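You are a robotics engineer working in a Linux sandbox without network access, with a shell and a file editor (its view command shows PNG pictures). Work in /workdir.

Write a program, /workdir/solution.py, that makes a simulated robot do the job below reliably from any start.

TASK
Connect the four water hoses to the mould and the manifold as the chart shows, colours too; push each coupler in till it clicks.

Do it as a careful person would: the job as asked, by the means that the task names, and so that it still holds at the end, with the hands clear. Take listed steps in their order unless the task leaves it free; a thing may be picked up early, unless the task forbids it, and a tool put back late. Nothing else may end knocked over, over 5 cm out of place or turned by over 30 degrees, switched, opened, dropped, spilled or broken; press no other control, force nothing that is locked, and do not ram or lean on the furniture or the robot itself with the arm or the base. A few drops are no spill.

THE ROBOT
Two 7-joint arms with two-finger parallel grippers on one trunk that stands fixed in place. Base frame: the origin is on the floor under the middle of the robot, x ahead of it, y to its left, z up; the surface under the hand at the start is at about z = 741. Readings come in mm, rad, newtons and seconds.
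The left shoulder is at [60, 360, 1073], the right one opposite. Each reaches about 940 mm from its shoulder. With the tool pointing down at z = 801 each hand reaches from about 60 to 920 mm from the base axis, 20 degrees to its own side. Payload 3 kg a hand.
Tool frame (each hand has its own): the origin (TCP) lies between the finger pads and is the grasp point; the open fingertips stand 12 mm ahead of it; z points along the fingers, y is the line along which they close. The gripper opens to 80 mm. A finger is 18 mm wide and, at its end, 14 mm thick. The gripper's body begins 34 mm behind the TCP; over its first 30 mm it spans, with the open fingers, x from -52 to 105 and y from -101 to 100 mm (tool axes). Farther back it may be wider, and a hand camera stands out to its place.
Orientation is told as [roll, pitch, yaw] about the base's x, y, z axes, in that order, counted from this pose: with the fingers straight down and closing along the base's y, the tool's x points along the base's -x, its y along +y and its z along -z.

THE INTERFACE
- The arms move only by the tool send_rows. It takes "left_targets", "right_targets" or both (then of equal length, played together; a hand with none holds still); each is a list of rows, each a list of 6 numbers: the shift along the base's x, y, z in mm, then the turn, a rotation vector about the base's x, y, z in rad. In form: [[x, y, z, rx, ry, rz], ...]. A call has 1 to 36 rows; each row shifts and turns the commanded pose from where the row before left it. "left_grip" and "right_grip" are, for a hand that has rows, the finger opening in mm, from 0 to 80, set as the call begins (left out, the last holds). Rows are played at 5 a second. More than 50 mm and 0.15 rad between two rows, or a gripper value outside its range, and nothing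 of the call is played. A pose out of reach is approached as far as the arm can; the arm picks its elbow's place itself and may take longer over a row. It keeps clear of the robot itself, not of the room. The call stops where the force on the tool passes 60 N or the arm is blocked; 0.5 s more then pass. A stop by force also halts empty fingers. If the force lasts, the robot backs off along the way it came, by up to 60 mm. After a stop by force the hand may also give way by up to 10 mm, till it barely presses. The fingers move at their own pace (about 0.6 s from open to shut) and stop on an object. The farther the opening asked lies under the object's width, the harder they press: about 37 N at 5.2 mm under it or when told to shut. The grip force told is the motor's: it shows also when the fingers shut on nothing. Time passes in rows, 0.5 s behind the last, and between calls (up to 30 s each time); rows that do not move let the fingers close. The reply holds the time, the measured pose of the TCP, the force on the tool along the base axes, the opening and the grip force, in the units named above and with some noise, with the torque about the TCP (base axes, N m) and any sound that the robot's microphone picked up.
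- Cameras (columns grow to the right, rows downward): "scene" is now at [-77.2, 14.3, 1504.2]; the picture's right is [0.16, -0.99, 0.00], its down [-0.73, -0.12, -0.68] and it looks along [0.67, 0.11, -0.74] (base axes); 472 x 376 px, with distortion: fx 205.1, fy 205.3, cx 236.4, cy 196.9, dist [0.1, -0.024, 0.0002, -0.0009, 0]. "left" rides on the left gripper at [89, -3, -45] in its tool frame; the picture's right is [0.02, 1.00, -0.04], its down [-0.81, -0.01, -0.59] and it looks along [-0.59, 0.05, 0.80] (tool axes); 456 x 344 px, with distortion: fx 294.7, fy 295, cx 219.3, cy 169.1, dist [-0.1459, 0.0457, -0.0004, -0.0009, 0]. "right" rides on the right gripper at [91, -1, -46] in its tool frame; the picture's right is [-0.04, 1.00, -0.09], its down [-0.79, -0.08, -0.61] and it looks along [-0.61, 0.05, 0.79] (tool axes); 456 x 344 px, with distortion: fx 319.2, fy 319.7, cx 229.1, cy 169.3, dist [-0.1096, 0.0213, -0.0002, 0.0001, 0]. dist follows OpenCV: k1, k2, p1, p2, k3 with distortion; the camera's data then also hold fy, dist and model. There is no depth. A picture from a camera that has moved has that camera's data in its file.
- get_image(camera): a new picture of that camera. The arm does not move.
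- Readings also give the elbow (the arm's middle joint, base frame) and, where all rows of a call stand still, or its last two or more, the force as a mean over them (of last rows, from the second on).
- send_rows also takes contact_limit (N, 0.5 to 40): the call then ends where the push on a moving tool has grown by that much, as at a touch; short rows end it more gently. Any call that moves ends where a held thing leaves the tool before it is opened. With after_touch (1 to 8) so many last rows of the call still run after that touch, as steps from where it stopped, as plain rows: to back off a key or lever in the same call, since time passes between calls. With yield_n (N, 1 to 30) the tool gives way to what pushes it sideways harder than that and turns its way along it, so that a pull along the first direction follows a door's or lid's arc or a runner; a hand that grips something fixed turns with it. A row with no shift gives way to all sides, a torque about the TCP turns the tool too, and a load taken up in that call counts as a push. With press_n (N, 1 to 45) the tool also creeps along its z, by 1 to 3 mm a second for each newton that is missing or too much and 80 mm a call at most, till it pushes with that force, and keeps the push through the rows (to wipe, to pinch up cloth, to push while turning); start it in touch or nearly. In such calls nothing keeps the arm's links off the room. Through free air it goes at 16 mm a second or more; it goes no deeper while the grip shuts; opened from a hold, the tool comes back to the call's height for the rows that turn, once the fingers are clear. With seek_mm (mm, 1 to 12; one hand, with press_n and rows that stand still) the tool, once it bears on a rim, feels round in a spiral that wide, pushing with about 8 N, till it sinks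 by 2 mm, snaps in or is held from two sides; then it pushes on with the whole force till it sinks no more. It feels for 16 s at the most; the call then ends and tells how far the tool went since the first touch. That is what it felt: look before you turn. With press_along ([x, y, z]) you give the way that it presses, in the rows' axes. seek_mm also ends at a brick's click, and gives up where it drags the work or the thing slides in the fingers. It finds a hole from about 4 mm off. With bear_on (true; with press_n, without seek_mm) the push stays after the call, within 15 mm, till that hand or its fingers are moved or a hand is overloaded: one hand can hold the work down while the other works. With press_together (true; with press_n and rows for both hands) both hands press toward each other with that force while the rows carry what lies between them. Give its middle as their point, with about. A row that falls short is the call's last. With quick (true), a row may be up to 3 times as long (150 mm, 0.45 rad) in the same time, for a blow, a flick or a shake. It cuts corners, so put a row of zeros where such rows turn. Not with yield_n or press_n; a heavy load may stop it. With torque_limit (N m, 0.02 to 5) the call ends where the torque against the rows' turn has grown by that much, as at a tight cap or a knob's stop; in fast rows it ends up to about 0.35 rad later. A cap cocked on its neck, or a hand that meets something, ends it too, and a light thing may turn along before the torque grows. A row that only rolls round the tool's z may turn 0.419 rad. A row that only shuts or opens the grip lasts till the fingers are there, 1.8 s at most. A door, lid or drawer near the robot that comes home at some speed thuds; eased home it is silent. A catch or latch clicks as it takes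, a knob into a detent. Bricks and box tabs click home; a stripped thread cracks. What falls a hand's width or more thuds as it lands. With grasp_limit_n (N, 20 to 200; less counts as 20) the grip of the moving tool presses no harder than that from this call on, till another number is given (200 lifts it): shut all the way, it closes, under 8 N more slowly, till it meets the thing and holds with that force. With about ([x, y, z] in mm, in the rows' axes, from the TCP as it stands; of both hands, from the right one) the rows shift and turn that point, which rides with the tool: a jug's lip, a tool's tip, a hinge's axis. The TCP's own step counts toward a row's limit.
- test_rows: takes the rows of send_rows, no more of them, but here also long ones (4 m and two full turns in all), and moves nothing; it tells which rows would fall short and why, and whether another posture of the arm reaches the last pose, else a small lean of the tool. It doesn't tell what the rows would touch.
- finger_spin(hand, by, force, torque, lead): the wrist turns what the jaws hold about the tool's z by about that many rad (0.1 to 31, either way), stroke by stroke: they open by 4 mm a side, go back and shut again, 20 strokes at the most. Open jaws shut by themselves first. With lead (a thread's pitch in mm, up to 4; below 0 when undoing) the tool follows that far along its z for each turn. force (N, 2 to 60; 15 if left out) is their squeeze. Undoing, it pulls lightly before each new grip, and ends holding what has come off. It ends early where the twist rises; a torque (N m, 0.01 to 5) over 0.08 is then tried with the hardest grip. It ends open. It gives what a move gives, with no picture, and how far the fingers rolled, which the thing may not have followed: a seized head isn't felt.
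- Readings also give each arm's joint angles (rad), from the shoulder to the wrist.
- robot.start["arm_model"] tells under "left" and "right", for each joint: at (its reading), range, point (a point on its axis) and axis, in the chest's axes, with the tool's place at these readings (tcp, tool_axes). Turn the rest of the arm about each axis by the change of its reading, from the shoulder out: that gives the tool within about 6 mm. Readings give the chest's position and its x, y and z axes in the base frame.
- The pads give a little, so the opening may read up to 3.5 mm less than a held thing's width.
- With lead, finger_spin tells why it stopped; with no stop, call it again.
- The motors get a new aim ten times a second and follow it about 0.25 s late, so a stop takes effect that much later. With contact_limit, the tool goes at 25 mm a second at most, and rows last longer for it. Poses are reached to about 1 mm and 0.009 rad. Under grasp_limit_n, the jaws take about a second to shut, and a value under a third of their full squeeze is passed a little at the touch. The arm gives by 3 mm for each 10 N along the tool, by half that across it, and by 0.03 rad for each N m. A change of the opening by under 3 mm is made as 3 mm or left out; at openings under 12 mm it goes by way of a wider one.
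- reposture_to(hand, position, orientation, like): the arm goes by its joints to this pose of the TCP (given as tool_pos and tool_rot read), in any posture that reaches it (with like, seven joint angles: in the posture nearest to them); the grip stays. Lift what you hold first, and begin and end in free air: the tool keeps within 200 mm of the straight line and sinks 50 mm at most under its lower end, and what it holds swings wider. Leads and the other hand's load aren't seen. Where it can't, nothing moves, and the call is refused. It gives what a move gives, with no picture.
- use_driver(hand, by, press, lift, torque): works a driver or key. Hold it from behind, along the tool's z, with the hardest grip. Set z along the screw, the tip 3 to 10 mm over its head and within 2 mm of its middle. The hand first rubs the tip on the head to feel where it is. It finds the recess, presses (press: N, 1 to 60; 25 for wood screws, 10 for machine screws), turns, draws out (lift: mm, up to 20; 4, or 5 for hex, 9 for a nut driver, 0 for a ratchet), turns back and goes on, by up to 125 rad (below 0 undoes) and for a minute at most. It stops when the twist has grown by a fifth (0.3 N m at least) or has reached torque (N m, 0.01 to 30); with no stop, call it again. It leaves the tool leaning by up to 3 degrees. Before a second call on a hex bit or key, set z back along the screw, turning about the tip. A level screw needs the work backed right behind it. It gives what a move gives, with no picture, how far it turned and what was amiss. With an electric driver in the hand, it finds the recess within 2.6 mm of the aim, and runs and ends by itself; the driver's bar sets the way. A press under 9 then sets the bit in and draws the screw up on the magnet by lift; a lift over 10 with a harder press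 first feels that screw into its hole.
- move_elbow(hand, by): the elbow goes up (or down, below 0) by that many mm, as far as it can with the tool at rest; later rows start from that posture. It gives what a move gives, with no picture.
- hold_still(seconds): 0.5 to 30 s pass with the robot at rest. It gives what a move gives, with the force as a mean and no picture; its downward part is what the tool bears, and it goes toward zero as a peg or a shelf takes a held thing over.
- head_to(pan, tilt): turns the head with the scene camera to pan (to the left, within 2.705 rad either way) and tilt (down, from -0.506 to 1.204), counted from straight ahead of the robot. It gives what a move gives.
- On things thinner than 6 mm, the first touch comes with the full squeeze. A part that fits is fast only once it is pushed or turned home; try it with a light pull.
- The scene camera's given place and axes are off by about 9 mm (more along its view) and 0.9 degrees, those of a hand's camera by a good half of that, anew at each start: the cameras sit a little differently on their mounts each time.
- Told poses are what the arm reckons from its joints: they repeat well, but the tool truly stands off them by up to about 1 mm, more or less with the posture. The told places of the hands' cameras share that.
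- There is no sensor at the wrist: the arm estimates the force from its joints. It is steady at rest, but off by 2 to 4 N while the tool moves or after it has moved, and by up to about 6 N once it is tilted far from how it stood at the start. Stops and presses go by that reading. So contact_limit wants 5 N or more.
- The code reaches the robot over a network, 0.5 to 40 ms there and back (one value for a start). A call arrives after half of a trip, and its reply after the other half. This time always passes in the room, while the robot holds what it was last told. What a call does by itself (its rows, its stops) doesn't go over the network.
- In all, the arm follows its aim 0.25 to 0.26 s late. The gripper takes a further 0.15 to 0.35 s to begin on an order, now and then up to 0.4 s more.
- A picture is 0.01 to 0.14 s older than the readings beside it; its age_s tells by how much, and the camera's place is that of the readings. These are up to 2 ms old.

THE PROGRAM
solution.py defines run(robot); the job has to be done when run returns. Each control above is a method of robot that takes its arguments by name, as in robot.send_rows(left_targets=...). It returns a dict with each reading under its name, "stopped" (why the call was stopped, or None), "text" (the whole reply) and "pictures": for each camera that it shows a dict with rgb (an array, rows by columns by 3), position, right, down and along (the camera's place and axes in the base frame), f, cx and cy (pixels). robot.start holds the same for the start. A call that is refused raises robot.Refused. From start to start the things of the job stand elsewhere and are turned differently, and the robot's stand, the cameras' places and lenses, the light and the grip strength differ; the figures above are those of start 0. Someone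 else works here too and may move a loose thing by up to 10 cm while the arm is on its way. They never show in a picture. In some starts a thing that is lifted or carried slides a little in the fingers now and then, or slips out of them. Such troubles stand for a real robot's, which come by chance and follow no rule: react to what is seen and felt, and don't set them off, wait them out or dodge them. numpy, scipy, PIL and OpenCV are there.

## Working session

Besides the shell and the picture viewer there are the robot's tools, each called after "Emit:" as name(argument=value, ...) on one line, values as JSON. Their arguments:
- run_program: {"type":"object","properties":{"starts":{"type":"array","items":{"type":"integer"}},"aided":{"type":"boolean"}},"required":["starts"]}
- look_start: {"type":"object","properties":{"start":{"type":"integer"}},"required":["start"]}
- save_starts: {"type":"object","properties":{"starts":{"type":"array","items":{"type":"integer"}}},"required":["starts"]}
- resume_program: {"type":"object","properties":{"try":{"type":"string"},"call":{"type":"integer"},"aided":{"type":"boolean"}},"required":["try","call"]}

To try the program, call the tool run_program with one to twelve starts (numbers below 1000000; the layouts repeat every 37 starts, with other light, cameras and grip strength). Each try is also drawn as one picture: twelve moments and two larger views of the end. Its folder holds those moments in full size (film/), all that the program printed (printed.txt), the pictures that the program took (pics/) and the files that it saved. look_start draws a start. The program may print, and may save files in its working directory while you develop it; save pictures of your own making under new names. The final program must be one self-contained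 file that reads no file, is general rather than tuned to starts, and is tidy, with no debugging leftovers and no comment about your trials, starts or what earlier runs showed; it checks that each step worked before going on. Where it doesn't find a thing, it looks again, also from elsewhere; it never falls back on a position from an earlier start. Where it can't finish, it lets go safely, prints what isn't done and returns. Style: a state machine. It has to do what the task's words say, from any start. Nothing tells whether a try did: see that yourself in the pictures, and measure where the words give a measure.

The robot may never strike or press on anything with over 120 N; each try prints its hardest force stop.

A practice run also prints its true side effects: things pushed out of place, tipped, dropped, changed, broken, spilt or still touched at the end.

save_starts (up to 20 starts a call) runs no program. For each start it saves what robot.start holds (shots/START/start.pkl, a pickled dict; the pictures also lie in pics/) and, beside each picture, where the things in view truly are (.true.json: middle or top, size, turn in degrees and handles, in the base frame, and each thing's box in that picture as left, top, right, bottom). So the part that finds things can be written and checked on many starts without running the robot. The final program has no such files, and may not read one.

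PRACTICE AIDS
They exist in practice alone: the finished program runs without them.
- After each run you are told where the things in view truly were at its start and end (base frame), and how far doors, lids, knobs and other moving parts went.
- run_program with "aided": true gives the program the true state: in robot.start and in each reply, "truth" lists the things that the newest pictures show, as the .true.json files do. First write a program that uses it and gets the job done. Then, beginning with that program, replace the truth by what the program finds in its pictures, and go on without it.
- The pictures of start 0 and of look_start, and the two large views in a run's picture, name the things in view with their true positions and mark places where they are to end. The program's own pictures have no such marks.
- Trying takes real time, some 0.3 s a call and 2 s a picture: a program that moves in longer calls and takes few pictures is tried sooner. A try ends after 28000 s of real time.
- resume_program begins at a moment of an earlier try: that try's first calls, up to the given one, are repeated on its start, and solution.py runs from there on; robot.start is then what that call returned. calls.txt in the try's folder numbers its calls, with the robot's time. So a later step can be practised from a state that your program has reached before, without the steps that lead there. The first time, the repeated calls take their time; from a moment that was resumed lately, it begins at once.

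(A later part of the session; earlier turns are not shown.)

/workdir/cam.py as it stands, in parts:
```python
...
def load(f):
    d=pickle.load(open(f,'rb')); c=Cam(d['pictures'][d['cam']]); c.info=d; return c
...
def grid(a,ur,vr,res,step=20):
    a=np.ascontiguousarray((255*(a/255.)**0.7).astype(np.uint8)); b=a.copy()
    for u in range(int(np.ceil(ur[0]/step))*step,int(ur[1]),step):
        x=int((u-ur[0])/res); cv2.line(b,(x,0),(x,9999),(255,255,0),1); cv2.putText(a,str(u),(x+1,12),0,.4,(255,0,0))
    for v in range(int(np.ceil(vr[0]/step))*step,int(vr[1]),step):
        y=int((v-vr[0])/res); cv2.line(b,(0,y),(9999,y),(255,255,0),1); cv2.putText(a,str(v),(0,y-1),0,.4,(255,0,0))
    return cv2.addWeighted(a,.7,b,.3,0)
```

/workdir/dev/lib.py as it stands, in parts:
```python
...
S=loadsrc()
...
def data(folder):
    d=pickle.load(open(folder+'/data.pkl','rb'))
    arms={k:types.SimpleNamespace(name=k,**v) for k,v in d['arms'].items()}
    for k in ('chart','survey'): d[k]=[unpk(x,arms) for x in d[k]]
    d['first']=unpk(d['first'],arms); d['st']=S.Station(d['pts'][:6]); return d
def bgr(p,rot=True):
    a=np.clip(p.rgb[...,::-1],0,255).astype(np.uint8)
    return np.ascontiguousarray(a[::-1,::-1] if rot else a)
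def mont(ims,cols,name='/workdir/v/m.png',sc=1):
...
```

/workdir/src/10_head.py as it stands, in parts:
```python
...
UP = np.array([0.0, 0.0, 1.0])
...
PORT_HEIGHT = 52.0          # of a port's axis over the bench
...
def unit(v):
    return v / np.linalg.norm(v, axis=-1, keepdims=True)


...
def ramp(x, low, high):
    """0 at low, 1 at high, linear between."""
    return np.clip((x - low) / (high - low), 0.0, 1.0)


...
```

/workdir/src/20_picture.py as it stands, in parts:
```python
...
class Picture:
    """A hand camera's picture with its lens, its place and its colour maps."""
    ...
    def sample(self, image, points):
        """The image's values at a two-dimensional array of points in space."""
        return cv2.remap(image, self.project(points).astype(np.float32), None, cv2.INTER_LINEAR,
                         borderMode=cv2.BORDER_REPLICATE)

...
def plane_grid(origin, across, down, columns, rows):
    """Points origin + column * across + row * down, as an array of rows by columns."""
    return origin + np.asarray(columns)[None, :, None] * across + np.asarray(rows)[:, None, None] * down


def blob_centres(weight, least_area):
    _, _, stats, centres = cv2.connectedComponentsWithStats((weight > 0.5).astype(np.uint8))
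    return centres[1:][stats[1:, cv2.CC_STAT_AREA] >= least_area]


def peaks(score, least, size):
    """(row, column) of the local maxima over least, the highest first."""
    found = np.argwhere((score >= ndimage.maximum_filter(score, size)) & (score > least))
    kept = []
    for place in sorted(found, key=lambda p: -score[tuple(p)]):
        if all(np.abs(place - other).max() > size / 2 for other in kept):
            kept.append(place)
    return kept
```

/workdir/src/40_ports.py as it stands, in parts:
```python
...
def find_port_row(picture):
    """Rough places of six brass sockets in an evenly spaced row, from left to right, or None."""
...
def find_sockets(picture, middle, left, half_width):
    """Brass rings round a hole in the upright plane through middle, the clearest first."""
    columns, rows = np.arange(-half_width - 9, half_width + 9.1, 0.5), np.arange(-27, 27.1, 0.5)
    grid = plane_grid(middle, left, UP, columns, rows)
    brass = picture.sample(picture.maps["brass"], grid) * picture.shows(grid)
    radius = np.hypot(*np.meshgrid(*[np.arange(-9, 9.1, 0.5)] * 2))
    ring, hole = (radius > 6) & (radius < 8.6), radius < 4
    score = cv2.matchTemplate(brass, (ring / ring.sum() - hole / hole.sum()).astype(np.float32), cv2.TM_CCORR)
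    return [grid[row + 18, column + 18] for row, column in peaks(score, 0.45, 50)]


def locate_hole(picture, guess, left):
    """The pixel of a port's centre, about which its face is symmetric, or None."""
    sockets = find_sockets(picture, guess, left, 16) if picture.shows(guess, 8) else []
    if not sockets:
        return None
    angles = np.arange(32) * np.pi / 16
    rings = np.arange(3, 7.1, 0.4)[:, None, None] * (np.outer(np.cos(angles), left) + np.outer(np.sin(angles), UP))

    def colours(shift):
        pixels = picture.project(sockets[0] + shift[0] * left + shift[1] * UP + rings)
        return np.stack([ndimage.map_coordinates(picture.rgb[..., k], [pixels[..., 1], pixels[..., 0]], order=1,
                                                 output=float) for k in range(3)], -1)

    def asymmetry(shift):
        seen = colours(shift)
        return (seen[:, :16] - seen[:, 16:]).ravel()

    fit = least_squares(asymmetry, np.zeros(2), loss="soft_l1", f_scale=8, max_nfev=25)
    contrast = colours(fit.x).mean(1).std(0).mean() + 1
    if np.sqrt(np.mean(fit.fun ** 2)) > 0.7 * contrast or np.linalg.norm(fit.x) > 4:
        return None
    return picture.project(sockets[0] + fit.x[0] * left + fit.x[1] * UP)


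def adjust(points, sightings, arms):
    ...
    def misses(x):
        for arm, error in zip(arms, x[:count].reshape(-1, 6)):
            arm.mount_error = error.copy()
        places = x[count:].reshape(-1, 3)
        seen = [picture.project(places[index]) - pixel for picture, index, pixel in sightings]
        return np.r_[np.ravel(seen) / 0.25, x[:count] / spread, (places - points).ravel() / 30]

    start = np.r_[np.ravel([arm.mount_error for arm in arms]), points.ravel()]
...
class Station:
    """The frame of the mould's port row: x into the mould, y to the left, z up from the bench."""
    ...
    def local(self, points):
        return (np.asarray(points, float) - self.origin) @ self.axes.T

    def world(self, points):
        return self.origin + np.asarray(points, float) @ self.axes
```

Emit:
run_program(starts=[1,2,3,4,5,6,7,8,9,10,11,12])

```text
start 1: the program ran to its end; ended at 91 s after 76 calls; force stops 0; side effects: none; picture: runs/010_start1/film.png
truly, at the start (base frame, mm): blue water hose middle [479.0, -59.0, 747.0]; blue hose coupler middle [569.0, 102.0, 751.0], turned -65.0 degrees; blue hose coupler middle [559.0, -245.0, 751.0], turned -142.0 degrees; red water hose middle [467.0, -170.0, 747.0]; red hose coupler middle [418.0, 42.0, 751.0], turned 6.0 degrees; red hose coupler middle [578.0, -359.0, 751.0], turned -152.0 degrees; black water hose middle [602.0, 341.0, 748.0]; black hose coupler middle [715.0, 399.0, 751.0], turned -83.0 degrees; black hose coupler middle [709.0, 299.0, 751.0], turned -83.0 degrees; black water hose middle [532.0, -365.0, 756.0]; black hose coupler middle [627.0, -281.0, 752.0], turned -65.0 degrees; black hose coupler middle [629.0, -350.0, 751.0], turned -46.0 degrees
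truly, at the end (base frame, mm): blue water hose middle [479.0, -59.0, 747.0]; blue hose coupler middle [569.0, 102.0, 751.0], turned -65.0 degrees; blue hose coupler middle [559.0, -245.0, 751.0], turned -142.0 degrees; red water hose middle [467.0, -170.0, 747.0]; red hose coupler middle [418.0, 42.0, 751.0], turned 6.0 degrees; red hose coupler middle [578.0, -359.0, 751.0], turned -152.0 degrees; black water hose middle [602.0, 341.0, 748.0]; black hose coupler middle [715.0, 399.0, 751.0], turned -83.0 degrees; black hose coupler middle [709.0, 299.0, 751.0], turned -83.0 degrees; black water hose middle [532.0, -365.0, 756.0]; black hose coupler middle [627.0, -281.0, 752.0], turned -65.0 degrees; black hose coupler middle [629.0, -350.0, 751.0], turned -46.0 degrees
LOC [[-0.0, 120.1, 51.8], [0.0, 72.0, 51.9], [-0.0, 23.9, 52.0], [0.0, -24.1, 52.0], [-0.1, -72.0, 52.2], [0.0, -119.9, 52.1], [-0.1, -257.1, 52.2], [-0.1, -323.0, 52.3]] bench 742.2

start 2: the program ran to its end; ended at 88 s after 76 calls; force stops 0; side effects: none; picture: runs/010_start2/film.png
truly, at the start (base frame, mm): blue water hose middle [477.0, 39.0, 751.0]; blue hose coupler middle [556.0, 219.0, 755.0], turned -47.0 degrees; blue hose coupler middle [563.0, -140.0, 755.0], turned -132.0 degrees; red water hose middle [406.0, 40.0, 751.0]; red hose coupler middle [414.0, 264.0, 755.0], turned 3.0 degrees; red hose coupler middle [388.0, -184.0, 755.0], turned 173.0 degrees; black water hose middle [453.0, 371.0, 751.0]; black hose coupler middle [540.0, 441.0, 755.0], turned -63.0 degrees; black hose coupler middle [580.0, 347.0, 755.0], turned -71.0 degrees; black water hose middle [617.0, -454.0, 752.0]; black hose coupler middle [630.0, -335.0, 755.0], turned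 -32.0 degrees; black hose coupler middle [719.0, -386.0, 755.0], turned -32.0 degrees; water chart middle [896.0, 196.0, 879.0], turned -66.0 degrees
truly, at the end (base frame, mm): blue water hose middle [477.0, 39.0, 751.0]; blue hose coupler middle [556.0, 219.0, 755.0], turned -47.0 degrees; blue hose coupler middle [563.0, -140.0, 755.0], turned -132.0 degrees; red water hose middle [406.0, 40.0, 751.0]; red hose coupler middle [414.0, 264.0, 755.0], turned 3.0 degrees; red hose coupler middle [388.0, -184.0, 755.0], turned 173.0 degrees; black water hose middle [453.0, 371.0, 751.0]; black hose coupler middle [540.0, 441.0, 755.0], turned -63.0 degrees; black hose coupler middle [580.0, 347.0, 755.0], turned -71.0 degrees; black water hose middle [617.0, -454.0, 752.0]; black hose coupler middle [630.0, -335.0, 755.0], turned -32.0 degrees; black hose coupler middle [719.0, -386.0, 755.0], turned -32.0 degrees
LOC [[-0.1, 119.8, 52.2], [0.1, 72.0, 52.1], [0.1, 24.0, 52.0], [-0.0, -24.0, 52.0], [-0.0, -71.9, 51.9], [-0.0, -119.9, 51.8], [0.4, -256.9, 51.5], [0.4, -323.0, 51.4]] bench 746.4

start 3: the program ran to its end; ended at 91 s after 76 calls; force stops 0; side effects: none; picture: runs/010_start3/film.png
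truly, at the start (base frame, mm): blue water hose middle [536.0, -25.0, 739.0]; blue hose coupler middle [581.0, 194.0, 745.0], turned -13.0 degrees; blue hose coupler middle [510.0, -247.0, 743.0], turned 174.0 degrees; red water hose middle [390.0, -116.0, 739.0]; red hose coupler middle [491.0, 62.0, 743.0], turned -46.0 degrees; red hose coupler middle [437.0, -311.0, 743.0], turned -143.0 degrees; black water hose middle [628.0, 247.0, 740.0]; black hose coupler middle [748.0, 246.0, 743.0], turned -112.0 degrees; black hose coupler middle [713.0, 163.0, 743.0], turned -112.0 degrees; black water hose middle [551.0, -433.0, 740.0]; black hose coupler middle [654.0, -465.0, 743.0], turned -133.0 degrees; black hose coupler middle [638.0, -511.0, 743.0], turned -112.0 degrees
truly, at the end (base frame, mm): blue water hose middle [536.0, -25.0, 739.0]; blue hose coupler middle [581.0, 194.0, 745.0], turned -13.0 degrees; blue hose coupler middle [510.0, -247.0, 743.0], turned 174.0 degrees; red water hose middle [390.0, -116.0, 739.0]; red hose coupler middle [491.0, 62.0, 743.0], turned -46.0 degrees; red hose coupler middle [437.0, -311.0, 743.0], turned -143.0 degrees; black water hose middle [628.0, 247.0, 740.0]; black hose coupler middle [748.0, 246.0, 743.0], turned -112.0 degrees; black hose coupler middle [713.0, 163.0, 743.0], turned -112.0 degrees; black water hose middle [551.0, -433.0, 740.0]; black hose coupler middle [654.0, -465.0, 743.0], turned -133.0 degrees; black hose coupler middle [638.0, -511.0, 743.0], turned -112.0 degrees
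LOC [[0.0, 120.2, 51.7], [0.0, 72.1, 51.8], [-0.0, 24.0, 52.0], [0.0, -24.1, 52.1], [0.0, -72.1, 52.2], [-0.0, -120.1, 52.2], [-0.2, -256.9, 52.5], [-0.1, -322.6, 52.5]] bench 734.6

start 4: the program ran to its end; ended at 91 s after 76 calls; force stops 0; side effects: none; picture: runs/010_start4/film.png
truly, at the start (base frame, mm): blue water hose middle [467.0, 66.0, 737.0]; blue hose coupler middle [509.0, 265.0, 740.0], turned -30.0 degrees; blue hose coupler middle [569.0, -109.0, 740.0], turned -130.0 degrees; red water hose middle [395.0, 99.0, 737.0]; red hose coupler middle [448.0, 304.0, 740.0], turned -27.0 degrees; red hose coupler middle [458.0, -101.0, 740.0], turned -147.0 degrees; black water hose middle [447.0, 323.0, 752.0]; black hose coupler middle [524.0, 410.0, 740.0], turned -64.0 degrees; black hose coupler middle [564.0, 329.0, 740.0], turned -64.0 degrees; black water hose middle [613.0, -308.0, 737.0]; black hose coupler middle [665.0, -206.0, 740.0], turned -52.0 degrees; black hose coupler middle [728.0, -266.0, 740.0], turned -50.0 degrees
truly, at the end (base frame, mm): blue water hose middle [467.0, 66.0, 737.0]; blue hose coupler middle [509.0, 265.0, 740.0], turned -30.0 degrees; blue hose coupler middle [569.0, -109.0, 740.0], turned -130.0 degrees; red water hose middle [395.0, 99.0, 737.0]; red hose coupler middle [448.0, 304.0, 740.0], turned -27.0 degrees; red hose coupler middle [458.0, -101.0, 740.0], turned -147.0 degrees; black water hose middle [447.0, 323.0, 752.0]; black hose coupler middle [524.0, 410.0, 740.0], turned -64.0 degrees; black hose coupler middle [564.0, 329.0, 740.0], turned -64.0 degrees; black water hose middle [613.0, -308.0, 737.0]; black hose coupler middle [665.0, -206.0, 740.0],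 turned -52.0 degrees; black hose coupler middle [728.0, -266.0, 740.0], turned -50.0 degrees
LOC [[-0.1, 120.2, 52.3], [0.1, 72.1, 52.1], [0.0, 24.0, 52.1], [0.1, -24.0, 52.0], [-0.1, -72.1, 51.9], [-0.0, -120.1, 51.7], [-0.3, -257.3, 51.2], [-0.4, -323.4, 51.0]] bench 731.6

start 5: the program ran to its end; ended at 87 s after 76 calls; force stops 0; side effects: none; picture: runs/010_start5/film.png
truly, at the start (base frame, mm): blue water hose middle [610.0, 7.0, 746.0]; blue hose coupler middle [592.0, 229.0, 750.0], turned 13.0 degrees; blue hose coupler middle [588.0, -215.0, 750.0], turned 167.0 degrees; red water hose middle [444.0, 53.0, 746.0]; red hose coupler middle [470.0, 271.0, 750.0], turned -14.0 degrees; red hose coupler middle [504.0, -154.0, 750.0], turned -150.0 degrees; black water hose middle [594.0, 382.0, 747.0]; black hose coupler middle [708.0, 364.0, 750.0], turned -118.0 degrees; black hose coupler middle [685.0, 319.0, 750.0], turned -103.0 degrees; black water hose middle [652.0, -468.0, 747.0]; black hose coupler middle [663.0, -347.0, 750.0], turned -23.0 degrees; black hose coupler middle [707.0, -380.0, 750.0], turned -5.0 degrees
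truly, at the end (base frame, mm): blue water hose middle [610.0, 7.0, 746.0]; blue hose coupler middle [592.0, 229.0, 750.0], turned 13.0 degrees; blue hose coupler middle [588.0, -215.0, 750.0], turned 167.0 degrees; red water hose middle [444.0, 53.0, 746.0]; red hose coupler middle [470.0, 271.0, 750.0], turned -14.0 degrees; red hose coupler middle [504.0, -154.0, 750.0], turned -150.0 degrees; black water hose middle [594.0, 382.0, 747.0]; black hose coupler middle [708.0, 364.0, 750.0], turned -118.0 degrees; black hose coupler middle [685.0, 319.0, 750.0], turned -103.0 degrees; black water hose middle [652.0, -468.0, 747.0]; black hose coupler middle [663.0, -347.0, 750.0], turned -23.0 degrees; black hose coupler middle [707.0, -380.0, 750.0], turned -5.0 degrees
LOC [[-0.0, 120.2, 52.0], [-0.0, 72.2, 52.0], [0.0, 24.0, 51.9], [0.0, -24.1, 52.0], [-0.1, -72.1, 52.1], [0.0, -120.2, 52.0], [0.3, -257.4, 52.0], [0.2, -323.4, 52.1]] bench 741.1

start 6: the program crashed; ended at 40 s after 39 calls; force stops 0; side effects: none; picture: runs/010_start6/film.png
truly, at the start (base frame, mm): blue water hose middle [451.0, -61.0, 747.0]; blue hose coupler middle [464.0, 156.0, 751.0], turned -16.0 degrees; blue hose coupler middle [517.0, -270.0, 751.0], turned -155.0 degrees; red water hose middle [535.0, 92.0, 747.0]; red hose coupler middle [578.0, 311.0, 751.0], turned -12.0 degrees; red hose coupler middle [528.0, -131.0, 751.0], turned -176.0 degrees; black water hose middle [565.0, 277.0, 757.0]; black hose coupler middle [661.0, 359.0, 751.0], turned -70.0 degrees; black hose coupler middle [682.0, 243.0, 751.0], turned -78.0 degrees; black water hose middle [454.0, -439.0, 747.0]; black hose coupler middle [552.0, -381.0, 751.0], turned -79.0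 degrees; black hose coupler middle [564.0, -422.0, 751.0], turned -61.0 degrees
truly, at the end (base frame, mm): blue water hose middle [451.0, -61.0, 747.0]; blue hose coupler middle [464.0, 156.0, 751.0], turned -16.0 degrees; blue hose coupler middle [517.0, -270.0, 751.0], turned -155.0 degrees; red water hose middle [535.0, 92.0, 747.0]; red hose coupler middle [578.0, 311.0, 751.0], turned -12.0 degrees; red hose coupler middle [528.0, -131.0, 751.0], turned -176.0 degrees; black water hose middle [565.0, 277.0, 757.0]; black hose coupler middle [661.0, 359.0, 751.0], turned -70.0 degrees; black hose coupler middle [682.0, 243.0, 751.0], turned -78.0 degrees; black water hose middle [454.0, -439.0, 747.0]; black hose coupler middle [552.0, -381.0, 751.0], turned -79.0 degrees; black hose coupler middle [564.0, -422.0, 751.0], turned -61.0 degrees
Traceback (most recent call last):
  File "solution.py", line 440, in run
    park(L); R.go(Pose(st.world([-150,-250,300]),st.heading,0)); calib(R,-215)
                                                                 ~~~~~^^^^^^^^
  File "solution.py", line 429, in calib
    pts=np.r_[pts,[f['blue'],f['red']]]
                             ~^^^^^^^
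KeyError: 'red'

start 7: the program ran to its end; ended at 93 s after 76 calls; force stops 0; side effects: none; picture: runs/010_start7/film.png
truly, at the start (base frame, mm): blue water hose middle [752.0, 155.0, 751.0]; blue hose coupler middle [686.0, 345.0, 753.0], turned 54.0 degrees; blue hose coupler middle [673.0, -35.0, 753.0], turned 129.0 degrees; red water hose middle [496.0, 105.0, 748.0]; red hose coupler middle [537.0, 316.0, 753.0], turned -16.0 degrees; red hose coupler middle [552.0, -99.0, 753.0], turned -151.0 degrees; black water hose middle [700.0, 344.0, 749.0]; black hose coupler middle [800.0, 411.0, 753.0], turned -79.0 degrees; black hose coupler middle [818.0, 322.0, 753.0], turned -79.0 degrees; black water hose middle [731.0, -273.0, 749.0]; black hose coupler middle [859.0, -290.0, 753.0], turned -117.0 degrees; black hose coupler middle [797.0, -359.0, 753.0], turned -111.0 degrees
truly, at the end (base frame, mm): blue water hose middle [752.0, 155.0, 751.0]; blue hose coupler middle [686.0, 345.0, 753.0], turned 54.0 degrees; blue hose coupler middle [673.0, -35.0, 753.0], turned 129.0 degrees; red water hose middle [496.0, 105.0, 748.0]; red hose coupler middle [537.0, 316.0, 753.0], turned -16.0 degrees; red hose coupler middle [552.0, -99.0, 753.0], turned -151.0 degrees; black water hose middle [700.0, 344.0, 749.0]; black hose coupler middle [800.0, 411.0, 753.0], turned -79.0 degrees; black hose coupler middle [818.0, 322.0, 753.0], turned -79.0 degrees; black water hose middle [731.0, -273.0, 749.0]
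LOC [[-0.1, 120.0, 52.2], [0.1, 72.0, 52.0], [-0.0, 24.0, 52.0], [0.1, -24.0, 51.9], [-0.0, -72.0, 51.9], [-0.0, -120.0, 52.0], [0.6, -256.6, 51.8], [0.9, -322.3, 51.8]] bench 743.8

start 8: the program ran to its end; ended at 92 s after 76 calls; force stops 0; side effects: none; picture: runs/010_start8/film.png
truly, at the start (base frame, mm): blue water hose middle [543.0, 15.0, 744.0]; blue hose coupler middle [569.0, 228.0, 747.0], turned -22.0 degrees; blue hose coupler middle [620.0, -186.0, 747.0], turned -143.0 degrees; red water hose middle [459.0, 45.0, 744.0]; red hose coupler middle [514.0, 245.0, 747.0], turned -29.0 degrees; red hose coupler middle [542.0, -142.0, 747.0], turned -135.0 degrees; black water hose middle [626.0, 454.0, 744.0]; black hose coupler middle [710.0, 375.0, 747.0], turned -153.0 degrees; black hose coupler middle [661.0, 346.0, 747.0], turned -143.0 degrees; black water hose middle [502.0, -378.0, 744.0]; black hose coupler middle [583.0, -286.0, 747.0], turned -67.0 degrees; black hose coupler middle [629.0, -400.0, 747.0], turned -78.0 degrees
truly, at the end (base frame, mm): blue water hose middle [543.0, 15.0, 744.0]; blue hose coupler middle [569.0, 228.0, 747.0], turned -22.0 degrees; blue hose coupler middle [620.0, -186.0, 747.0], turned -143.0 degrees; red water hose middle [459.0, 45.0, 744.0]; red hose coupler middle [514.0, 245.0, 747.0], turned -29.0 degrees; red hose coupler middle [542.0, -142.0, 747.0], turned -135.0 degrees; black water hose middle [626.0, 454.0, 744.0]; black hose coupler middle [710.0, 375.0, 747.0], turned -153.0 degrees; black hose coupler middle [661.0, 346.0, 747.0], turned -143.0 degrees; black water hose middle [502.0, -378.0, 744.0]; black hose coupler middle [583.0, -286.0, 747.0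], turned -67.0 degrees; black hose coupler middle [629.0, -400.0, 747.0], turned -78.0 degrees
LOC [[0.0, 120.1, 52.0], [-0.0, 72.1, 52.0], [-0.0, 24.0, 52.0], [-0.1, -24.0, 52.0], [-0.0, -72.1, 52.0], [0.1, -120.1, 51.9], [-0.3, -257.3, 51.9], [-0.4, -323.2, 51.8]] bench 738.8

start 9: the program ran to its end; ended at 91 s after 76 calls; force stops 0; side effects: none; picture: runs/010_start9/film.png
truly, at the start (base frame, mm): blue water hose middle [658.0, -125.0, 747.0]; blue hose coupler middle [689.0, 96.0, 751.0], turned -8.0 degrees; blue hose coupler middle [671.0, -346.0, 751.0], turned -168.0 degrees; red water hose middle [586.0, -75.0, 747.0]; red hose coupler middle [598.0, 148.0, 751.0], turned -6.0 degrees; red hose coupler middle [605.0, -298.0, 751.0], turned -172.0 degrees; black water hose middle [655.0, 298.0, 747.0]; black hose coupler middle [787.0, 334.0, 751.0], turned -95.0 degrees; black hose coupler middle [715.0, 174.0, 751.0], turned -133.0 degrees; black water hose middle [644.0, -424.0, 747.0]; black hose coupler middle [758.0, -379.0, 751.0], turned -92.0 degrees; black hose coupler middle [748.0, -498.0, 751.0], turned -106.0 degrees
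truly, at the end (base frame, mm): blue water hose middle [658.0, -125.0, 747.0]; blue hose coupler middle [689.0, 96.0, 751.0], turned -8.0 degrees; blue hose coupler middle [671.0, -346.0, 751.0], turned -168.0 degrees; red water hose middle [586.0, -75.0, 747.0]; red hose coupler middle [598.0, 148.0, 751.0], turned -6.0 degrees; red hose coupler middle [605.0, -298.0, 751.0], turned -172.0 degrees; black water hose middle [655.0, 298.0, 747.0]; black hose coupler middle [787.0, 334.0, 751.0], turned -95.0 degrees; black hose coupler middle [715.0, 174.0, 751.0], turned -133.0 degrees; black water hose middle [644.0, -424.0, 747.0]; black hose coupler middle [758.0, -379.0, 751.0], turned -92.0 degrees; black hose coupler middle [748.0, -498.0, 751.0], turned -106.0 degrees
LOC [[0.0, 120.4, 51.9], [-0.1, 72.2, 52.0], [0.1, 24.0, 52.0], [0.0, -24.1, 52.0], [-0.1, -72.2, 52.0], [0.0, -120.2, 51.9], [0.2, -257.0, 51.8], [0.3, -322.8, 51.6]] bench 742.1

start 10: the program ran to its end; ended at 91 s after 76 calls; force stops 0; side effects: none; picture: runs/010_start10/film.png
truly, at the start (base frame, mm): blue water hose middle [617.0, -61.0, 751.0]; blue hose coupler middle [657.0, 159.0, 755.0], turned -16.0 degrees; blue hose coupler middle [594.0, -283.0, 755.0], turned 169.0 degrees; red water hose middle [510.0, -2.0, 751.0]; red hose coupler middle [488.0, 215.0, 755.0], turned 20.0 degrees; red hose coupler middle [447.0, -211.0, 755.0], turned 148.0 degrees; black water hose middle [720.0, 414.0, 751.0]; black hose coupler middle [803.0, 345.0, 755.0], turned -159.0 degrees; black hose coupler middle [747.0, 292.0, 755.0], turned -149.0 degrees; black water hose middle [754.0, -403.0, 751.0]; black hose coupler middle [835.0, -481.0, 755.0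], turned -159.0 degrees; black hose coupler middle [780.0, -518.0, 755.0], turned -146.0 degrees
truly, at the end (base frame, mm): blue water hose middle [617.0, -61.0, 751.0]; blue hose coupler middle [657.0, 159.0, 755.0], turned -16.0 degrees; blue hose coupler middle [594.0, -283.0, 755.0], turned 169.0 degrees; red water hose middle [510.0, -2.0, 751.0]; red hose coupler middle [488.0, 215.0, 755.0], turned 20.0 degrees; red hose coupler middle [447.0, -211.0, 755.0], turned 148.0 degrees; black water hose middle [720.0, 414.0, 751.0]; black hose coupler middle [803.0, 345.0, 755.0], turned -159.0 degrees; black hose coupler middle [747.0, 292.0, 755.0], turned -149.0 degrees; black water hose middle [754.0, -403.0, 751.0]; black hose coupler middle [835.0, -481.0, 755.0], turned -159.0 degrees
LOC [[-0.0, 120.0, 52.1], [0.1, 72.1, 52.0], [-0.0, 24.0, 52.0], [-0.0, -24.0, 52.0], [-0.1, -72.0, 52.0], [0.1, -120.1, 51.8], [-0.3, -257.6, 51.7], [-0.5, -323.9, 51.6]] bench 746.2

start 11: the program ran to its end; ended at 91 s after 76 calls; force stops 0; side effects: none; picture: runs/010_start11/film.png
truly, at the start (base frame, mm): blue water hose middle [627.0, 13.0, 749.0]; blue hose coupler middle [615.0, 233.0, 752.0], turned 4.0 degrees; blue hose coupler middle [704.0, -190.0, 751.0], turned -145.0 degrees; red water hose middle [466.0, -8.0, 747.0]; red hose coupler middle [522.0, 197.0, 751.0], turned -28.0 degrees; red hose coupler middle [536.0, -202.0, 751.0], turned -137.0 degrees; black water hose middle [618.0, 234.0, 747.0]; black hose coupler middle [680.0, 336.0, 751.0], turned -53.0 degrees; black hose coupler middle [734.0, 263.0, 751.0], turned -53.0 degrees; black water hose middle [695.0, -550.0, 747.0]; black hose coupler middle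 [757.0, -465.0, 751.0], turned -62.0 degrees; black hose coupler middle [800.0, -493.0, 751.0], turned -43.0 degrees
truly, at the end (base frame, mm): blue water hose middle [627.0, 13.0, 749.0]; blue hose coupler middle [615.0, 233.0, 752.0], turned 4.0 degrees; blue hose coupler middle [704.0, -190.0, 751.0], turned -145.0 degrees; red water hose middle [466.0, -8.0, 747.0]; red hose coupler middle [522.0, 197.0, 751.0], turned -28.0 degrees; red hose coupler middle [536.0, -202.0, 751.0], turned -137.0 degrees; black water hose middle [618.0, 234.0, 747.0]; black hose coupler middle [680.0, 336.0, 751.0], turned -53.0 degrees; black hose coupler middle [734.0, 263.0, 751.0], turned -53.0 degrees; black water hose middle [695.0, -550.0, 747.0]; black hose coupler middle [757.0, -465.0, 751.0], turned -62.0 degrees; black hose coupler middle [800.0, -493.0, 751.0], turned -43.0 degrees
LOC [[0.0, 119.9, 52.0], [-0.0, 71.9, 52.1], [-0.0, 24.0, 52.0], [-0.0, -24.0, 52.0], [-0.0, -71.9, 52.0], [0.0, -119.9, 51.9], [0.1, -256.8, 52.0], [0.3, -322.9, 51.8]] bench 742.4

start 12: the program ran to its end; ended at 96 s after 76 calls; force stops 0; side effects: none; picture: runs/010_start12/film.png
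truly, at the start (base frame, mm): blue water hose middle [507.0, 17.0, 741.0]; blue hose coupler middle [573.0, 226.0, 745.0], turned -29.0 degrees; blue hose coupler middle [507.0, -204.0, 745.0], turned -174.0 degrees; red water hose middle [526.0, 68.0, 744.0]; red hose coupler middle [417.0, 263.0, 745.0], turned 37.0 degrees; red hose coupler middle [615.0, -138.0, 745.0], turned -161.0 degrees; black water hose middle [577.0, 306.0, 741.0]; black hose coupler middle [630.0, 409.0, 745.0], turned -50.0 degrees; black hose coupler middle [689.0, 350.0, 745.0], turned -49.0 degrees; black water hose middle [592.0, -298.0, 741.0]; black hose coupler middle [712.0, -237.0, 745.0], turned -86.0 degrees; black hose coupler middle [679.0, -405.0, 745.0], turned -121.0 degrees
truly, at the end (base frame, mm): blue water hose middle [507.0, 17.0, 741.0]; blue hose coupler middle [573.0, 226.0, 745.0], turned -29.0 degrees; blue hose coupler middle [507.0, -204.0, 745.0], turned -174.0 degrees; red water hose middle [526.0, 68.0, 744.0]; red hose coupler middle [417.0, 263.0, 745.0], turned 37.0 degrees; red hose coupler middle [615.0, -138.0, 745.0], turned -161.0 degrees; black water hose middle [577.0, 306.0, 741.0]; black hose coupler middle [630.0, 409.0, 745.0], turned -50.0 degrees; black hose coupler middle [689.0, 350.0, 745.0], turned -49.0 degrees; black water hose middle [592.0, -298.0, 741.0]; black hose coupler middle [712.0, -237.0, 745.0], turned -86.0 degrees; black hose coupler middle [679.0, -405.0, 745.0], turned -121.0 degrees
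LOC [[-0.0, 119.7, 51.9], [0.0, 71.8, 51.9], [0.0, 23.9, 52.0], [-0.0, -24.0, 52.1], [-0.1, -71.8, 52.1], [0.0, -119.6, 52.0], [0.1, -256.1, 51.8], [0.2, -321.9, 51.8]] bench 736.7
```

```bash
cd /workdir && ls runs/010_start6/pics | tail -3 && cat > /tmp/a.py <<'E'
import sys; sys.path.insert(0,'/workdir/dev')
from lib import *
ims=[]
for s in [1,2,3,4,5,7,8,9,10,11,12]:
    d=data(f'/workdir/runs/010_start{s}')
    ims.append(bgr(d['chart'][1]))
f=sorted(glob.glob('/workdir/runs/010_start6/pics/*right.png'))[-1]
ims.append(cv2.imread(f)[::-1,::-1])
mont(ims,4,sc=0.85)
E
python /tmp/a.py
```

```text
039_left.png
045_right.json
045_right.png
```

View /workdir/v/m.png

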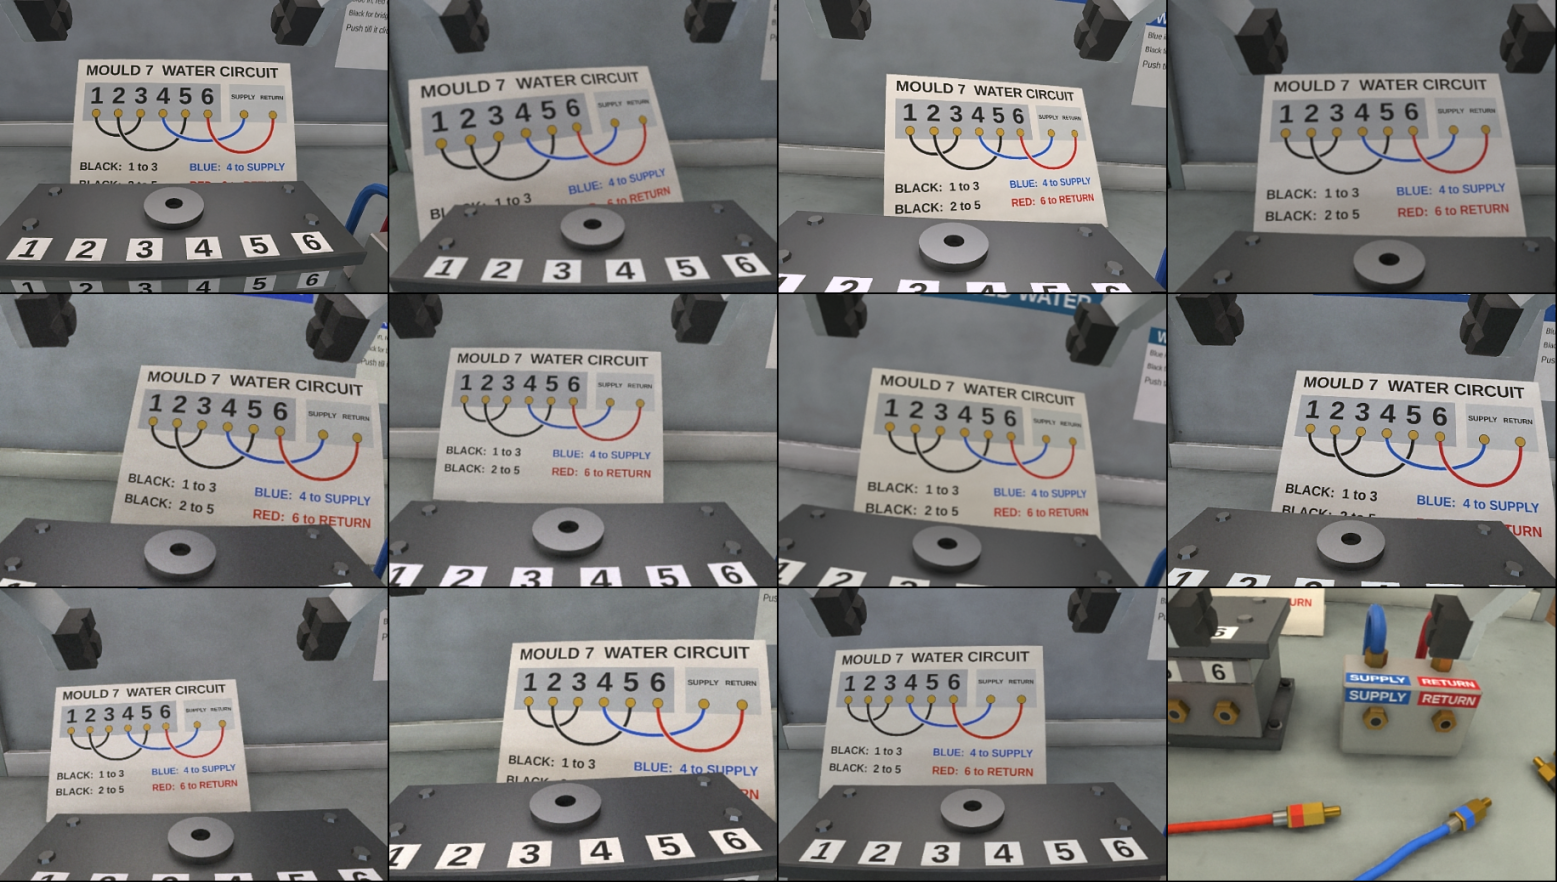

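```bash
cd /workdir && cat runs/010_start6/pics/045_right.json | head -c 700; cat >> dev/lib.py <<'E'
import json
def frompng(f,arm=None,width=80.):
    j=json.load(open(f[:-4]+'.json')); j['rgb']=cv2.imread(f)[...,::-1]
    arm=arm or types.SimpleNamespace(name='x',mount_error=np.zeros(6)); arm.width=width
    return S.Picture(j,arm)
E
cat > /tmp/a.py <<'E'
import sys; sys.path.insert(0,'/workdir/dev')
from lib import *
fs=sorted(glob.glob('/workdir/runs/010_start6/pics/*left.png'))
for f in fs[1:3]:
    row=S.find_port_row(frompng(f)); print(f,row if row is None else row[[0,5]].round())
st=S.Station(row)
p=frompng('/workdir/runs/010_start6/pics/045_right.png')
for s in S.find_sockets(p,st.world([0,-320,52]),st.left,150):
    patch = S.plane_grid(s + 21 * S.UP, st.left, S.UP, np.arange(-22, 23), np.arange(-5, 6))
    print(st.local(s).round(),[p.sample(p.maps[c],patch).mean().round(2) for c in ('blue','red')], np.median(p.sample(p.rgb,patch).reshape(-1,3),0))
r=lambda a:a[::-1,::-1][60:220,180:400]
mont([r(p.rgb[...,::-1])]+[r(p.maps[k])*255 for k in ('brass','red','blue')],4,sc=1.7)
E
python /tmp/a.py
```

```text
{"position": [390.8, -127.3, 956.8], "right": [0.1247, 0.9901, -0.0643], "down": [0.6668, -0.0357, 0.7443], "along": [0.7347, -0.1356, -0.6646], "f": 351.9, "cx": 236.6, "cy": 168.5, "fy": 352.4, "dist": [-0.1221, 0.0116, 0.0002, -0.0003, 0], "model": "radial", "age_s": 0.032}/workdir/runs/010_start6/pics/005_left.png [[630. 180. 793.]
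 [607. -56. 793.]]
/workdir/runs/010_start6/pics/008_left.png [[631. 182. 793.]
 [609. -54. 793.]]
[   0. -249.   48.] [np.float32(0.43), np.float32(0.0)] [ 96.20186   99.41388  120.272964]
```

View /workdir/v/m.png

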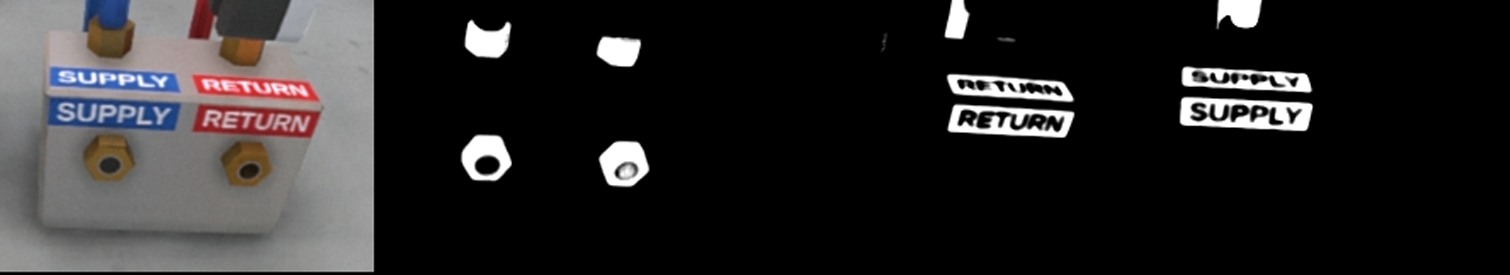

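```bash
cd /workdir && python - <<'E'
import re
f='src/40_ports.py'; s=open(f).read()
old=s[s.index("    radius = np.hypot(*np.meshgrid"):s.index("def locate_hole")]
new='''    shine = brass * picture.sample(picture.grey, grid)
    radius = np.hypot(*np.meshgrid(*[np.arange(-9, 9.1, 0.5)] * 2))
    ring, hole = (radius > 6) & (radius < 8.6), radius < 4
    score = mean_under(brass, ring) * (1 - mean_under(shine, hole) / (mean_under(shine, ring) + 1))
    return [grid[row + 18, column + 18] for row, column in peaks(score, 0.4, 50)]


'''
s=s.replace(old,new)
s=s.replace('''        return np.r_[np.ravel(seen) / 0.25, x[:count] / spread, (places - points).ravel() / 30]
''','''        off_row = Station(places[:6]).local(places)[:, [0, 2]] - [0, PORT_HEIGHT]
        return np.r_[np.ravel(seen) / 0.25, x[:count] / spread, (places - points).ravel() / 30, off_row.ravel() / 0.3]
''')
open(f,'w').write(s)
f='src/20_picture.py'; s=open(f).read()
s=s.replace('''def peaks(''','''def mean_under(image, mask):
    """The image's mean under the mask, for each place of the mask's corner."""
    return cv2.matchTemplate(image, (mask / mask.sum()).astype(np.float32), cv2.TM_CCORR)


def peaks(''')
open(f,'w').write(s)
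E
cat > src/45_chart.py <<'E'
# ---------------------------------------------------------------- chart

def find_chart_dots(picture):
    """The chart's row of eight dots from left to right, in space but at any scale, or None."""
    blobs = blob_centres(picture.maps["brass"], 12)
    if len(blobs) < 8:
        return None
    rays = picture.rays(blobs)
    best, best_miss = None, 0.12
    for left, right in itertools.permutations(rays, 2):
        along = (rays - left) @ (right - left) / np.sum((right - left) ** 2)
        on_line = (np.abs(rays @ unit(np.cross(left, right))) < 0.007) & (along > -0.01) & (along < 1.01)
        if on_line.sum() != 8 or left[1] < right[1]:
            continue
        row = rays[on_line][np.argsort(along[on_line])]
        # The mould's six dots are evenly spaced, which tells how the chart is turned.
        equations = np.concatenate([np.cross(ray, np.eye(3)) @ np.c_[np.eye(3), k * np.eye(3)]
                                    for k, ray in enumerate(row[:6])])
        first, pitch = np.linalg.svd(equations)[2][-1].reshape(2, 3)
        first, pitch = np.array([first, pitch]) * 400 / (first @ row[0])
        places = [np.linalg.lstsq(np.c_[ray, -pitch], first, rcond=None)[0][1] for ray in row]
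        miss = np.abs(places[:6] - np.arange(6)).max()
        if miss < best_miss and places[7] < 11:
            best, best_miss = picture.centre + first + np.outer(places, pitch), miss
    return best


def read_chart(picture):
    """The chart's arcs as (colour, port, port), or None; ports 6 and 7 are supply and return."""
    dots = find_chart_dots(picture)
    if dots is None:
        return None
    across = (dots[5] - dots[0]) / 5
    size = np.linalg.norm(across)
    places = (dots - dots[0]) @ across / size ** 2
    down = unit(np.cross(across, np.cross(across, UP))) * size
    paper = cv2.morphologyEx(picture.rgb, cv2.MORPH_CLOSE, np.ones((9, 9)))
    red, green, blue = np.moveaxis(cv2.GaussianBlur(1 - picture.rgb / paper, (0, 0), 0.6), 2, 0)
    ink = cv2.dilate(ramp(green, 0.12, 0.3), np.ones((2, 2)))
    tint = cv2.GaussianBlur(red - blue, (0, 0), 1.0)

    angles = np.linspace(0.3, np.pi - 0.3, 40)
    depths, slants = (v.reshape(-1, 1) for v in np.meshgrid(np.arange(0.6, 3.5, 0.03), np.arange(-0.1, 0.11, 0.025)))
    arcs = {}
    for a, b in itertools.combinations(range(8), 2):
        drop = depths * np.sin(angles)
        run = (places[a] + places[b]) / 2 + (places[a] - places[b]) / 2 * np.cos(angles) + slants * drop
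        curves = dots[0] + run[..., None] * across + drop[..., None] * down
        inked = picture.sample(ink, curves).mean(1)
        blueness = picture.sample(tint, curves)[inked.argmax()].mean()
        arcs[a, b] = inked.max(), "blue" if blueness > 0.07 else "red" if blueness < -0.07 else "black"

    clearest = sorted(arcs, key=lambda pair: -arcs[pair][0])[:4]
    circuit = [(arcs[pair][1], *pair) for pair in sorted(clearest)]
    complete = (len(set(np.ravel(clearest))) == 8 and arcs[clearest[-1]][0] > 0.7
                and sorted(link[0] for link in circuit) == ["black", "black", "blue", "red"])
    return circuit if complete else None


E
cat > /tmp/a.py <<'E'
import sys,time; sys.path.insert(0,'/workdir/dev')
from lib import *
src=open('/workdir/src/45_chart.py').read().replace('    complete = (','    print([round(float(arcs[p][0]),2) for p in sorted(arcs,key=lambda q:-arcs[q][0])[:6]],[round(float(B[p]),2) for p in sorted(clearest)],end=" ")\n    complete = (').replace("        arcs[a, b] =","        B[a,b]=blueness\n        arcs[a, b] =").replace("    arcs = {}","    arcs = {};B={}")
exec(src,S.__dict__)
for f in sorted(glob.glob('/workdir/runs/0*/data.pkl')):
    d=data(f[:-9])
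    for p in d['chart']:
        t=time.time(); r=S.read_chart(p); print(r==[('black',0,2),('black',1,4),('blue',3,6),('red',5,7)],round(time.time()-t,2))
E
python /tmp/a.py
```

```text
[1.0, 1.0, 1.0, 0.99, 0.99, 0.98] [-0.01, 0.01, 0.21, 0.04] False 0.12
[1.0, 1.0, 1.0, 0.99, 0.99, 0.9] [-0.01, -0.01, 0.01, 0.04] False 0.11
[1.0, 1.0, 1.0, 1.0, 1.0, 0.99] [-0.02, -0.01, 0.12, 0.15] False 0.11
[1.0, 1.0, 1.0, 1.0, 0.99, 0.94] [-0.02, -0.03, -0.01, 0.18] False 0.1
[1.0, 1.0, 1.0, 1.0, 1.0, 0.99] [-0.02, -0.01, 0.17, 0.22] False 0.11
[1.0, 1.0, 1.0, 1.0, 0.99, 0.99] [-0.02, -0.01, 0.19, 0.25] False 0.1
[1.0, 1.0, 1.0, 1.0, 1.0, 0.95] [-0.03, 0.12, 0.15, -0.2] False 0.1
[1.0, 1.0, 1.0, 1.0, 0.99, 0.91] [-0.03, 0.14, 0.18, -0.23] False 0.1
[1.0, 1.0, 1.0, 1.0, 1.0, 0.96] [-0.02, -0.0, 0.19, -0.31] False 0.11
[1.0, 1.0, 1.0, 1.0, 0.98, 0.97] [-0.01, 0.0, 0.22, 0.28] False 0.11
[1.0, 1.0, 1.0, 0.89, 0.88, 0.83] [-0.02, 0.15, 0.2, -0.28] False 0.11
[1.0, 1.0, 0.99, 0.89, 0.84, 0.8] [-0.02, 0.18, 0.24, -0.3] False 0.11
[1.0, 1.0, 0.99, 0.99, 0.98, 0.91] [-0.01, -0.01, 0.0, 0.04] False 0.12
[1.0, 0.99, 0.99, 0.98, 0.97, 0.91] [-0.01, -0.01, 0.01, 0.03] False 0.11
[1.0, 1.0, 1.0, 1.0, 0.94, 0.82] [-0.03, -0.03, -0.02, 0.02] False 0.11
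[1.0, 1.0, 1.0, 0.99, 0.9, 0.79] [-0.03, -0.02, -0.01, 0.03] False 0.11
[1.0, 1.0, 0.99, 0.99, 0.98, 0.97] [-0.02, -0.0, 0.22, 0.03] False 0.11
[1.0, 0.99, 0.99, 0.99, 0.97, 0.93] [-0.02, 0.0, 0.25, 0.04] False 0.11
[1.0, 1.0, 1.0, 1.0, 0.99, 0.98] [-0.03, -0.02, 0.14, 0.21] False 0.1
[1.0, 1.0, 1.0, 0.99, 0.99, 0.89] [-0.03, -0.01, 0.18, 0.24] False 0.1
[1.0, 1.0, 1.0, 0.99, 0.97, 0.91] [-0.01, 0.14, 0.19, -0.21] False 0.1
[1.0, 1.0, 0.99, 0.98, 0.95, 0.9] [-0.01, 0.16, 0.21, -0.23] False 0.1
[1.0, 1.0, 1.0, 1.0, 0.99, 0.91] [-0.02, -0.02, -0.0, 0.21] False 0.1
[1.0, 1.0, 1.0, 0.99, 0.96, 0.89] [-0.02, -0.02, -0.0, 0.03] False 0.1
[1.0, 1.0, 1.0, 1.0, 1.0, 0.92] [-0.04, -0.02, 0.15, 0.22] False 0.11
[1.0, 1.0, 1.0, 1.0, 0.99, 0.89] [-0.03, -0.01, 0.25, 0.02] False 0.1
```

```bash
cd /workdir && python - <<'E'
f='src/45_chart.py'; s=open(f).read()
old=s[s.index("    paper = "):s.index("    clearest = ")]
new='''    red, green, blue = np.log(np.moveaxis(cv2.GaussianBlur(picture.rgb, (0, 0), 0.6), 2, 0))

    angles = np.linspace(0.25, np.pi - 0.25, 40)
    depths, slants = (v.reshape(-1, 1) for v in np.meshgrid(np.arange(0.6, 3.5, 0.03), np.arange(-0.1, 0.11, 0.025)))
    arcs = {}
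    for a, b in itertools.combinations(range(8), 2):
        def along_arcs(image, outward=0.0):
            drop = (depths + outward) * np.sin(angles)
            run = (places[a] + places[b]) / 2 - ((places[b] - places[a]) / 2 + outward) * np.cos(angles)
            return picture.sample(image, dots[0] + (run + slants * drop)[..., None] * across + drop[..., None] * down)

        line = np.minimum(along_arcs(green, -0.15), along_arcs(green, 0.15)) - along_arcs(green)
        drawn = ramp(line, 0.1, 0.3).mean(1)
        tint = np.median(along_arcs(blue - red)[drawn.argmax()] - along_arcs(blue - red, 0.25)[drawn.argmax()])
        arcs[a, b] = drawn.max(), "blue" if tint > 0.2 else "red" if tint < -0.2 else "black"

'''
s=s.replace(old,new); open(f,'w').write(s)
E
sed -i 's/B\[a,b\]=blueness/B[a,b]=tint/' /tmp/a.py; python /tmp/a.py
```

```text
[0.93, 0.81, 0.79, 0.76, 0.74, 0.73] [-0.02, -0.02, 0.46, 0.48] False 0.38
[0.94, 0.88, 0.76, 0.72, 0.7, 0.66] [-0.01, -0.02, -0.0, 0.51] False 0.37
[0.93, 0.82, 0.81, 0.78, 0.77, 0.73] [-0.06, -0.06, -0.04, 0.4] False 0.33
[0.93, 0.85, 0.77, 0.75, 0.73, 0.72] [-0.07, -0.07, -0.04, 0.42] False 0.31
[0.93, 0.89, 0.84, 0.84, 0.82, 0.8] [-0.1, -0.03, 0.76, 0.73] False 0.33
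[0.93, 0.92, 0.84, 0.77, 0.76, 0.74] [-0.09, 0.73, 0.76, 0.61] False 0.33
[0.91, 0.86, 0.85, 0.81, 0.78, 0.77] [-0.07, -0.06, 0.45, 0.48] False 0.33
[0.87, 0.86, 0.82, 0.79, 0.78, 0.77] [-0.09, 0.51, 0.54, -0.52] False 0.34
[0.92, 0.91, 0.84, 0.84, 0.84, 0.82] [-0.06, -0.02, 0.71, 0.55] False 0.35
[0.93, 0.91, 0.83, 0.76, 0.75, 0.73] [-0.04, -0.02, 0.65, 0.58] False 0.34
[0.88, 0.83, 0.82, 0.75, 0.72, 0.65] [-0.03, 0.55, 0.58, -0.66] False 0.35
[0.91, 0.75, 0.75, 0.73, 0.73, 0.67] [-0.04, 0.57, 0.6, -0.81] False 0.36
[0.93, 0.89, 0.78, 0.74, 0.72, 0.7] [-0.01, -0.03, -0.03, 0.48] False 0.33
[0.95, 0.86, 0.8, 0.75, 0.73, 0.73] [-0.01, -0.03, -0.03, 0.53] False 0.31
[0.95, 0.92, 0.78, 0.73, 0.68, 0.62] [-0.12, -0.12, -0.1, 0.5] False 0.32
[0.95, 0.93, 0.75, 0.74, 0.68, 0.61] [-0.12, -0.08, -0.06, 0.32] False 0.33
[0.95, 0.82, 0.81, 0.79, 0.79, 0.78] [-0.06, -0.05, 0.52, 0.51] False 0.32
[0.95, 0.84, 0.83, 0.82, 0.76, 0.75] [-0.08, -0.04, 0.53, 0.46] False 0.33
[0.93, 0.9, 0.85, 0.83, 0.76, 0.75] [-0.14, 0.55, 0.54, 0.47] False 0.33
[0.93, 0.91, 0.86, 0.81, 0.76, 0.76] [-0.13, 0.54, 0.59, 0.5] False 0.34
[0.87, 0.83, 0.81, 0.79, 0.77, 0.76] [-0.02, 0.35, 0.45, -0.45] False 0.33
[0.89, 0.79, 0.78, 0.78, 0.77, 0.76] [-0.01, 0.44, 0.47, 0.53] False 0.35
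[0.93, 0.9, 0.78, 0.75, 0.7, 0.67] [-0.05, -0.06, -0.04, 0.43] False 0.34
[0.95, 0.9, 0.76, 0.73, 0.71, 0.69] [-0.06, -0.06, -0.05, 0.5] False 0.36
[0.95, 0.87, 0.85, 0.82, 0.82, 0.78] [-0.13, 0.78, 0.69, 0.58] False 0.37
[0.95, 0.87, 0.83, 0.82, 0.75, 0.73] [-0.14, -0.11, 0.75, 0.64] False 0.36
```

```bash
cd /workdir && cat > /tmp/b.py <<'E'
import sys,time; sys.path.insert(0,'/workdir/dev')
from lib import *
ims=[]
for s in (1,2,9,10):
    p=data(f'/workdir/runs/010_start{s}')['chart'][1]
    dots=S.find_chart_dots(p); across=(dots[5]-dots[0])/5; size=np.linalg.norm(across)
    down=S.unit(np.cross(across,np.cross(across,S.UP)))*size
    print(((dots-dots[0])@across/size**2).round(2),S.unit(across).round(3))
    ims.append(p.sample(p.rgb,S.plane_grid(dots[0],across,down,np.arange(-.7,8.6,1/70),np.arange(-.5,3,1/70)))[...,::-1])
mont(ims,2)
E
python /tmp/b.py
```

```text
[0.   1.   2.   3.   4.   5.   6.65 7.99] [-0.009 -1.     0.002]
[0.   1.   2.   3.   4.   5.   6.64 7.99] [ 0.415 -0.91  -0.002]
[0.   1.   2.   3.   4.   5.   6.65 8.  ] [-0.189 -0.982  0.002]
[0.   1.   2.   3.   4.   5.   6.65 8.  ] [ 0.071 -0.997 -0.001]
```

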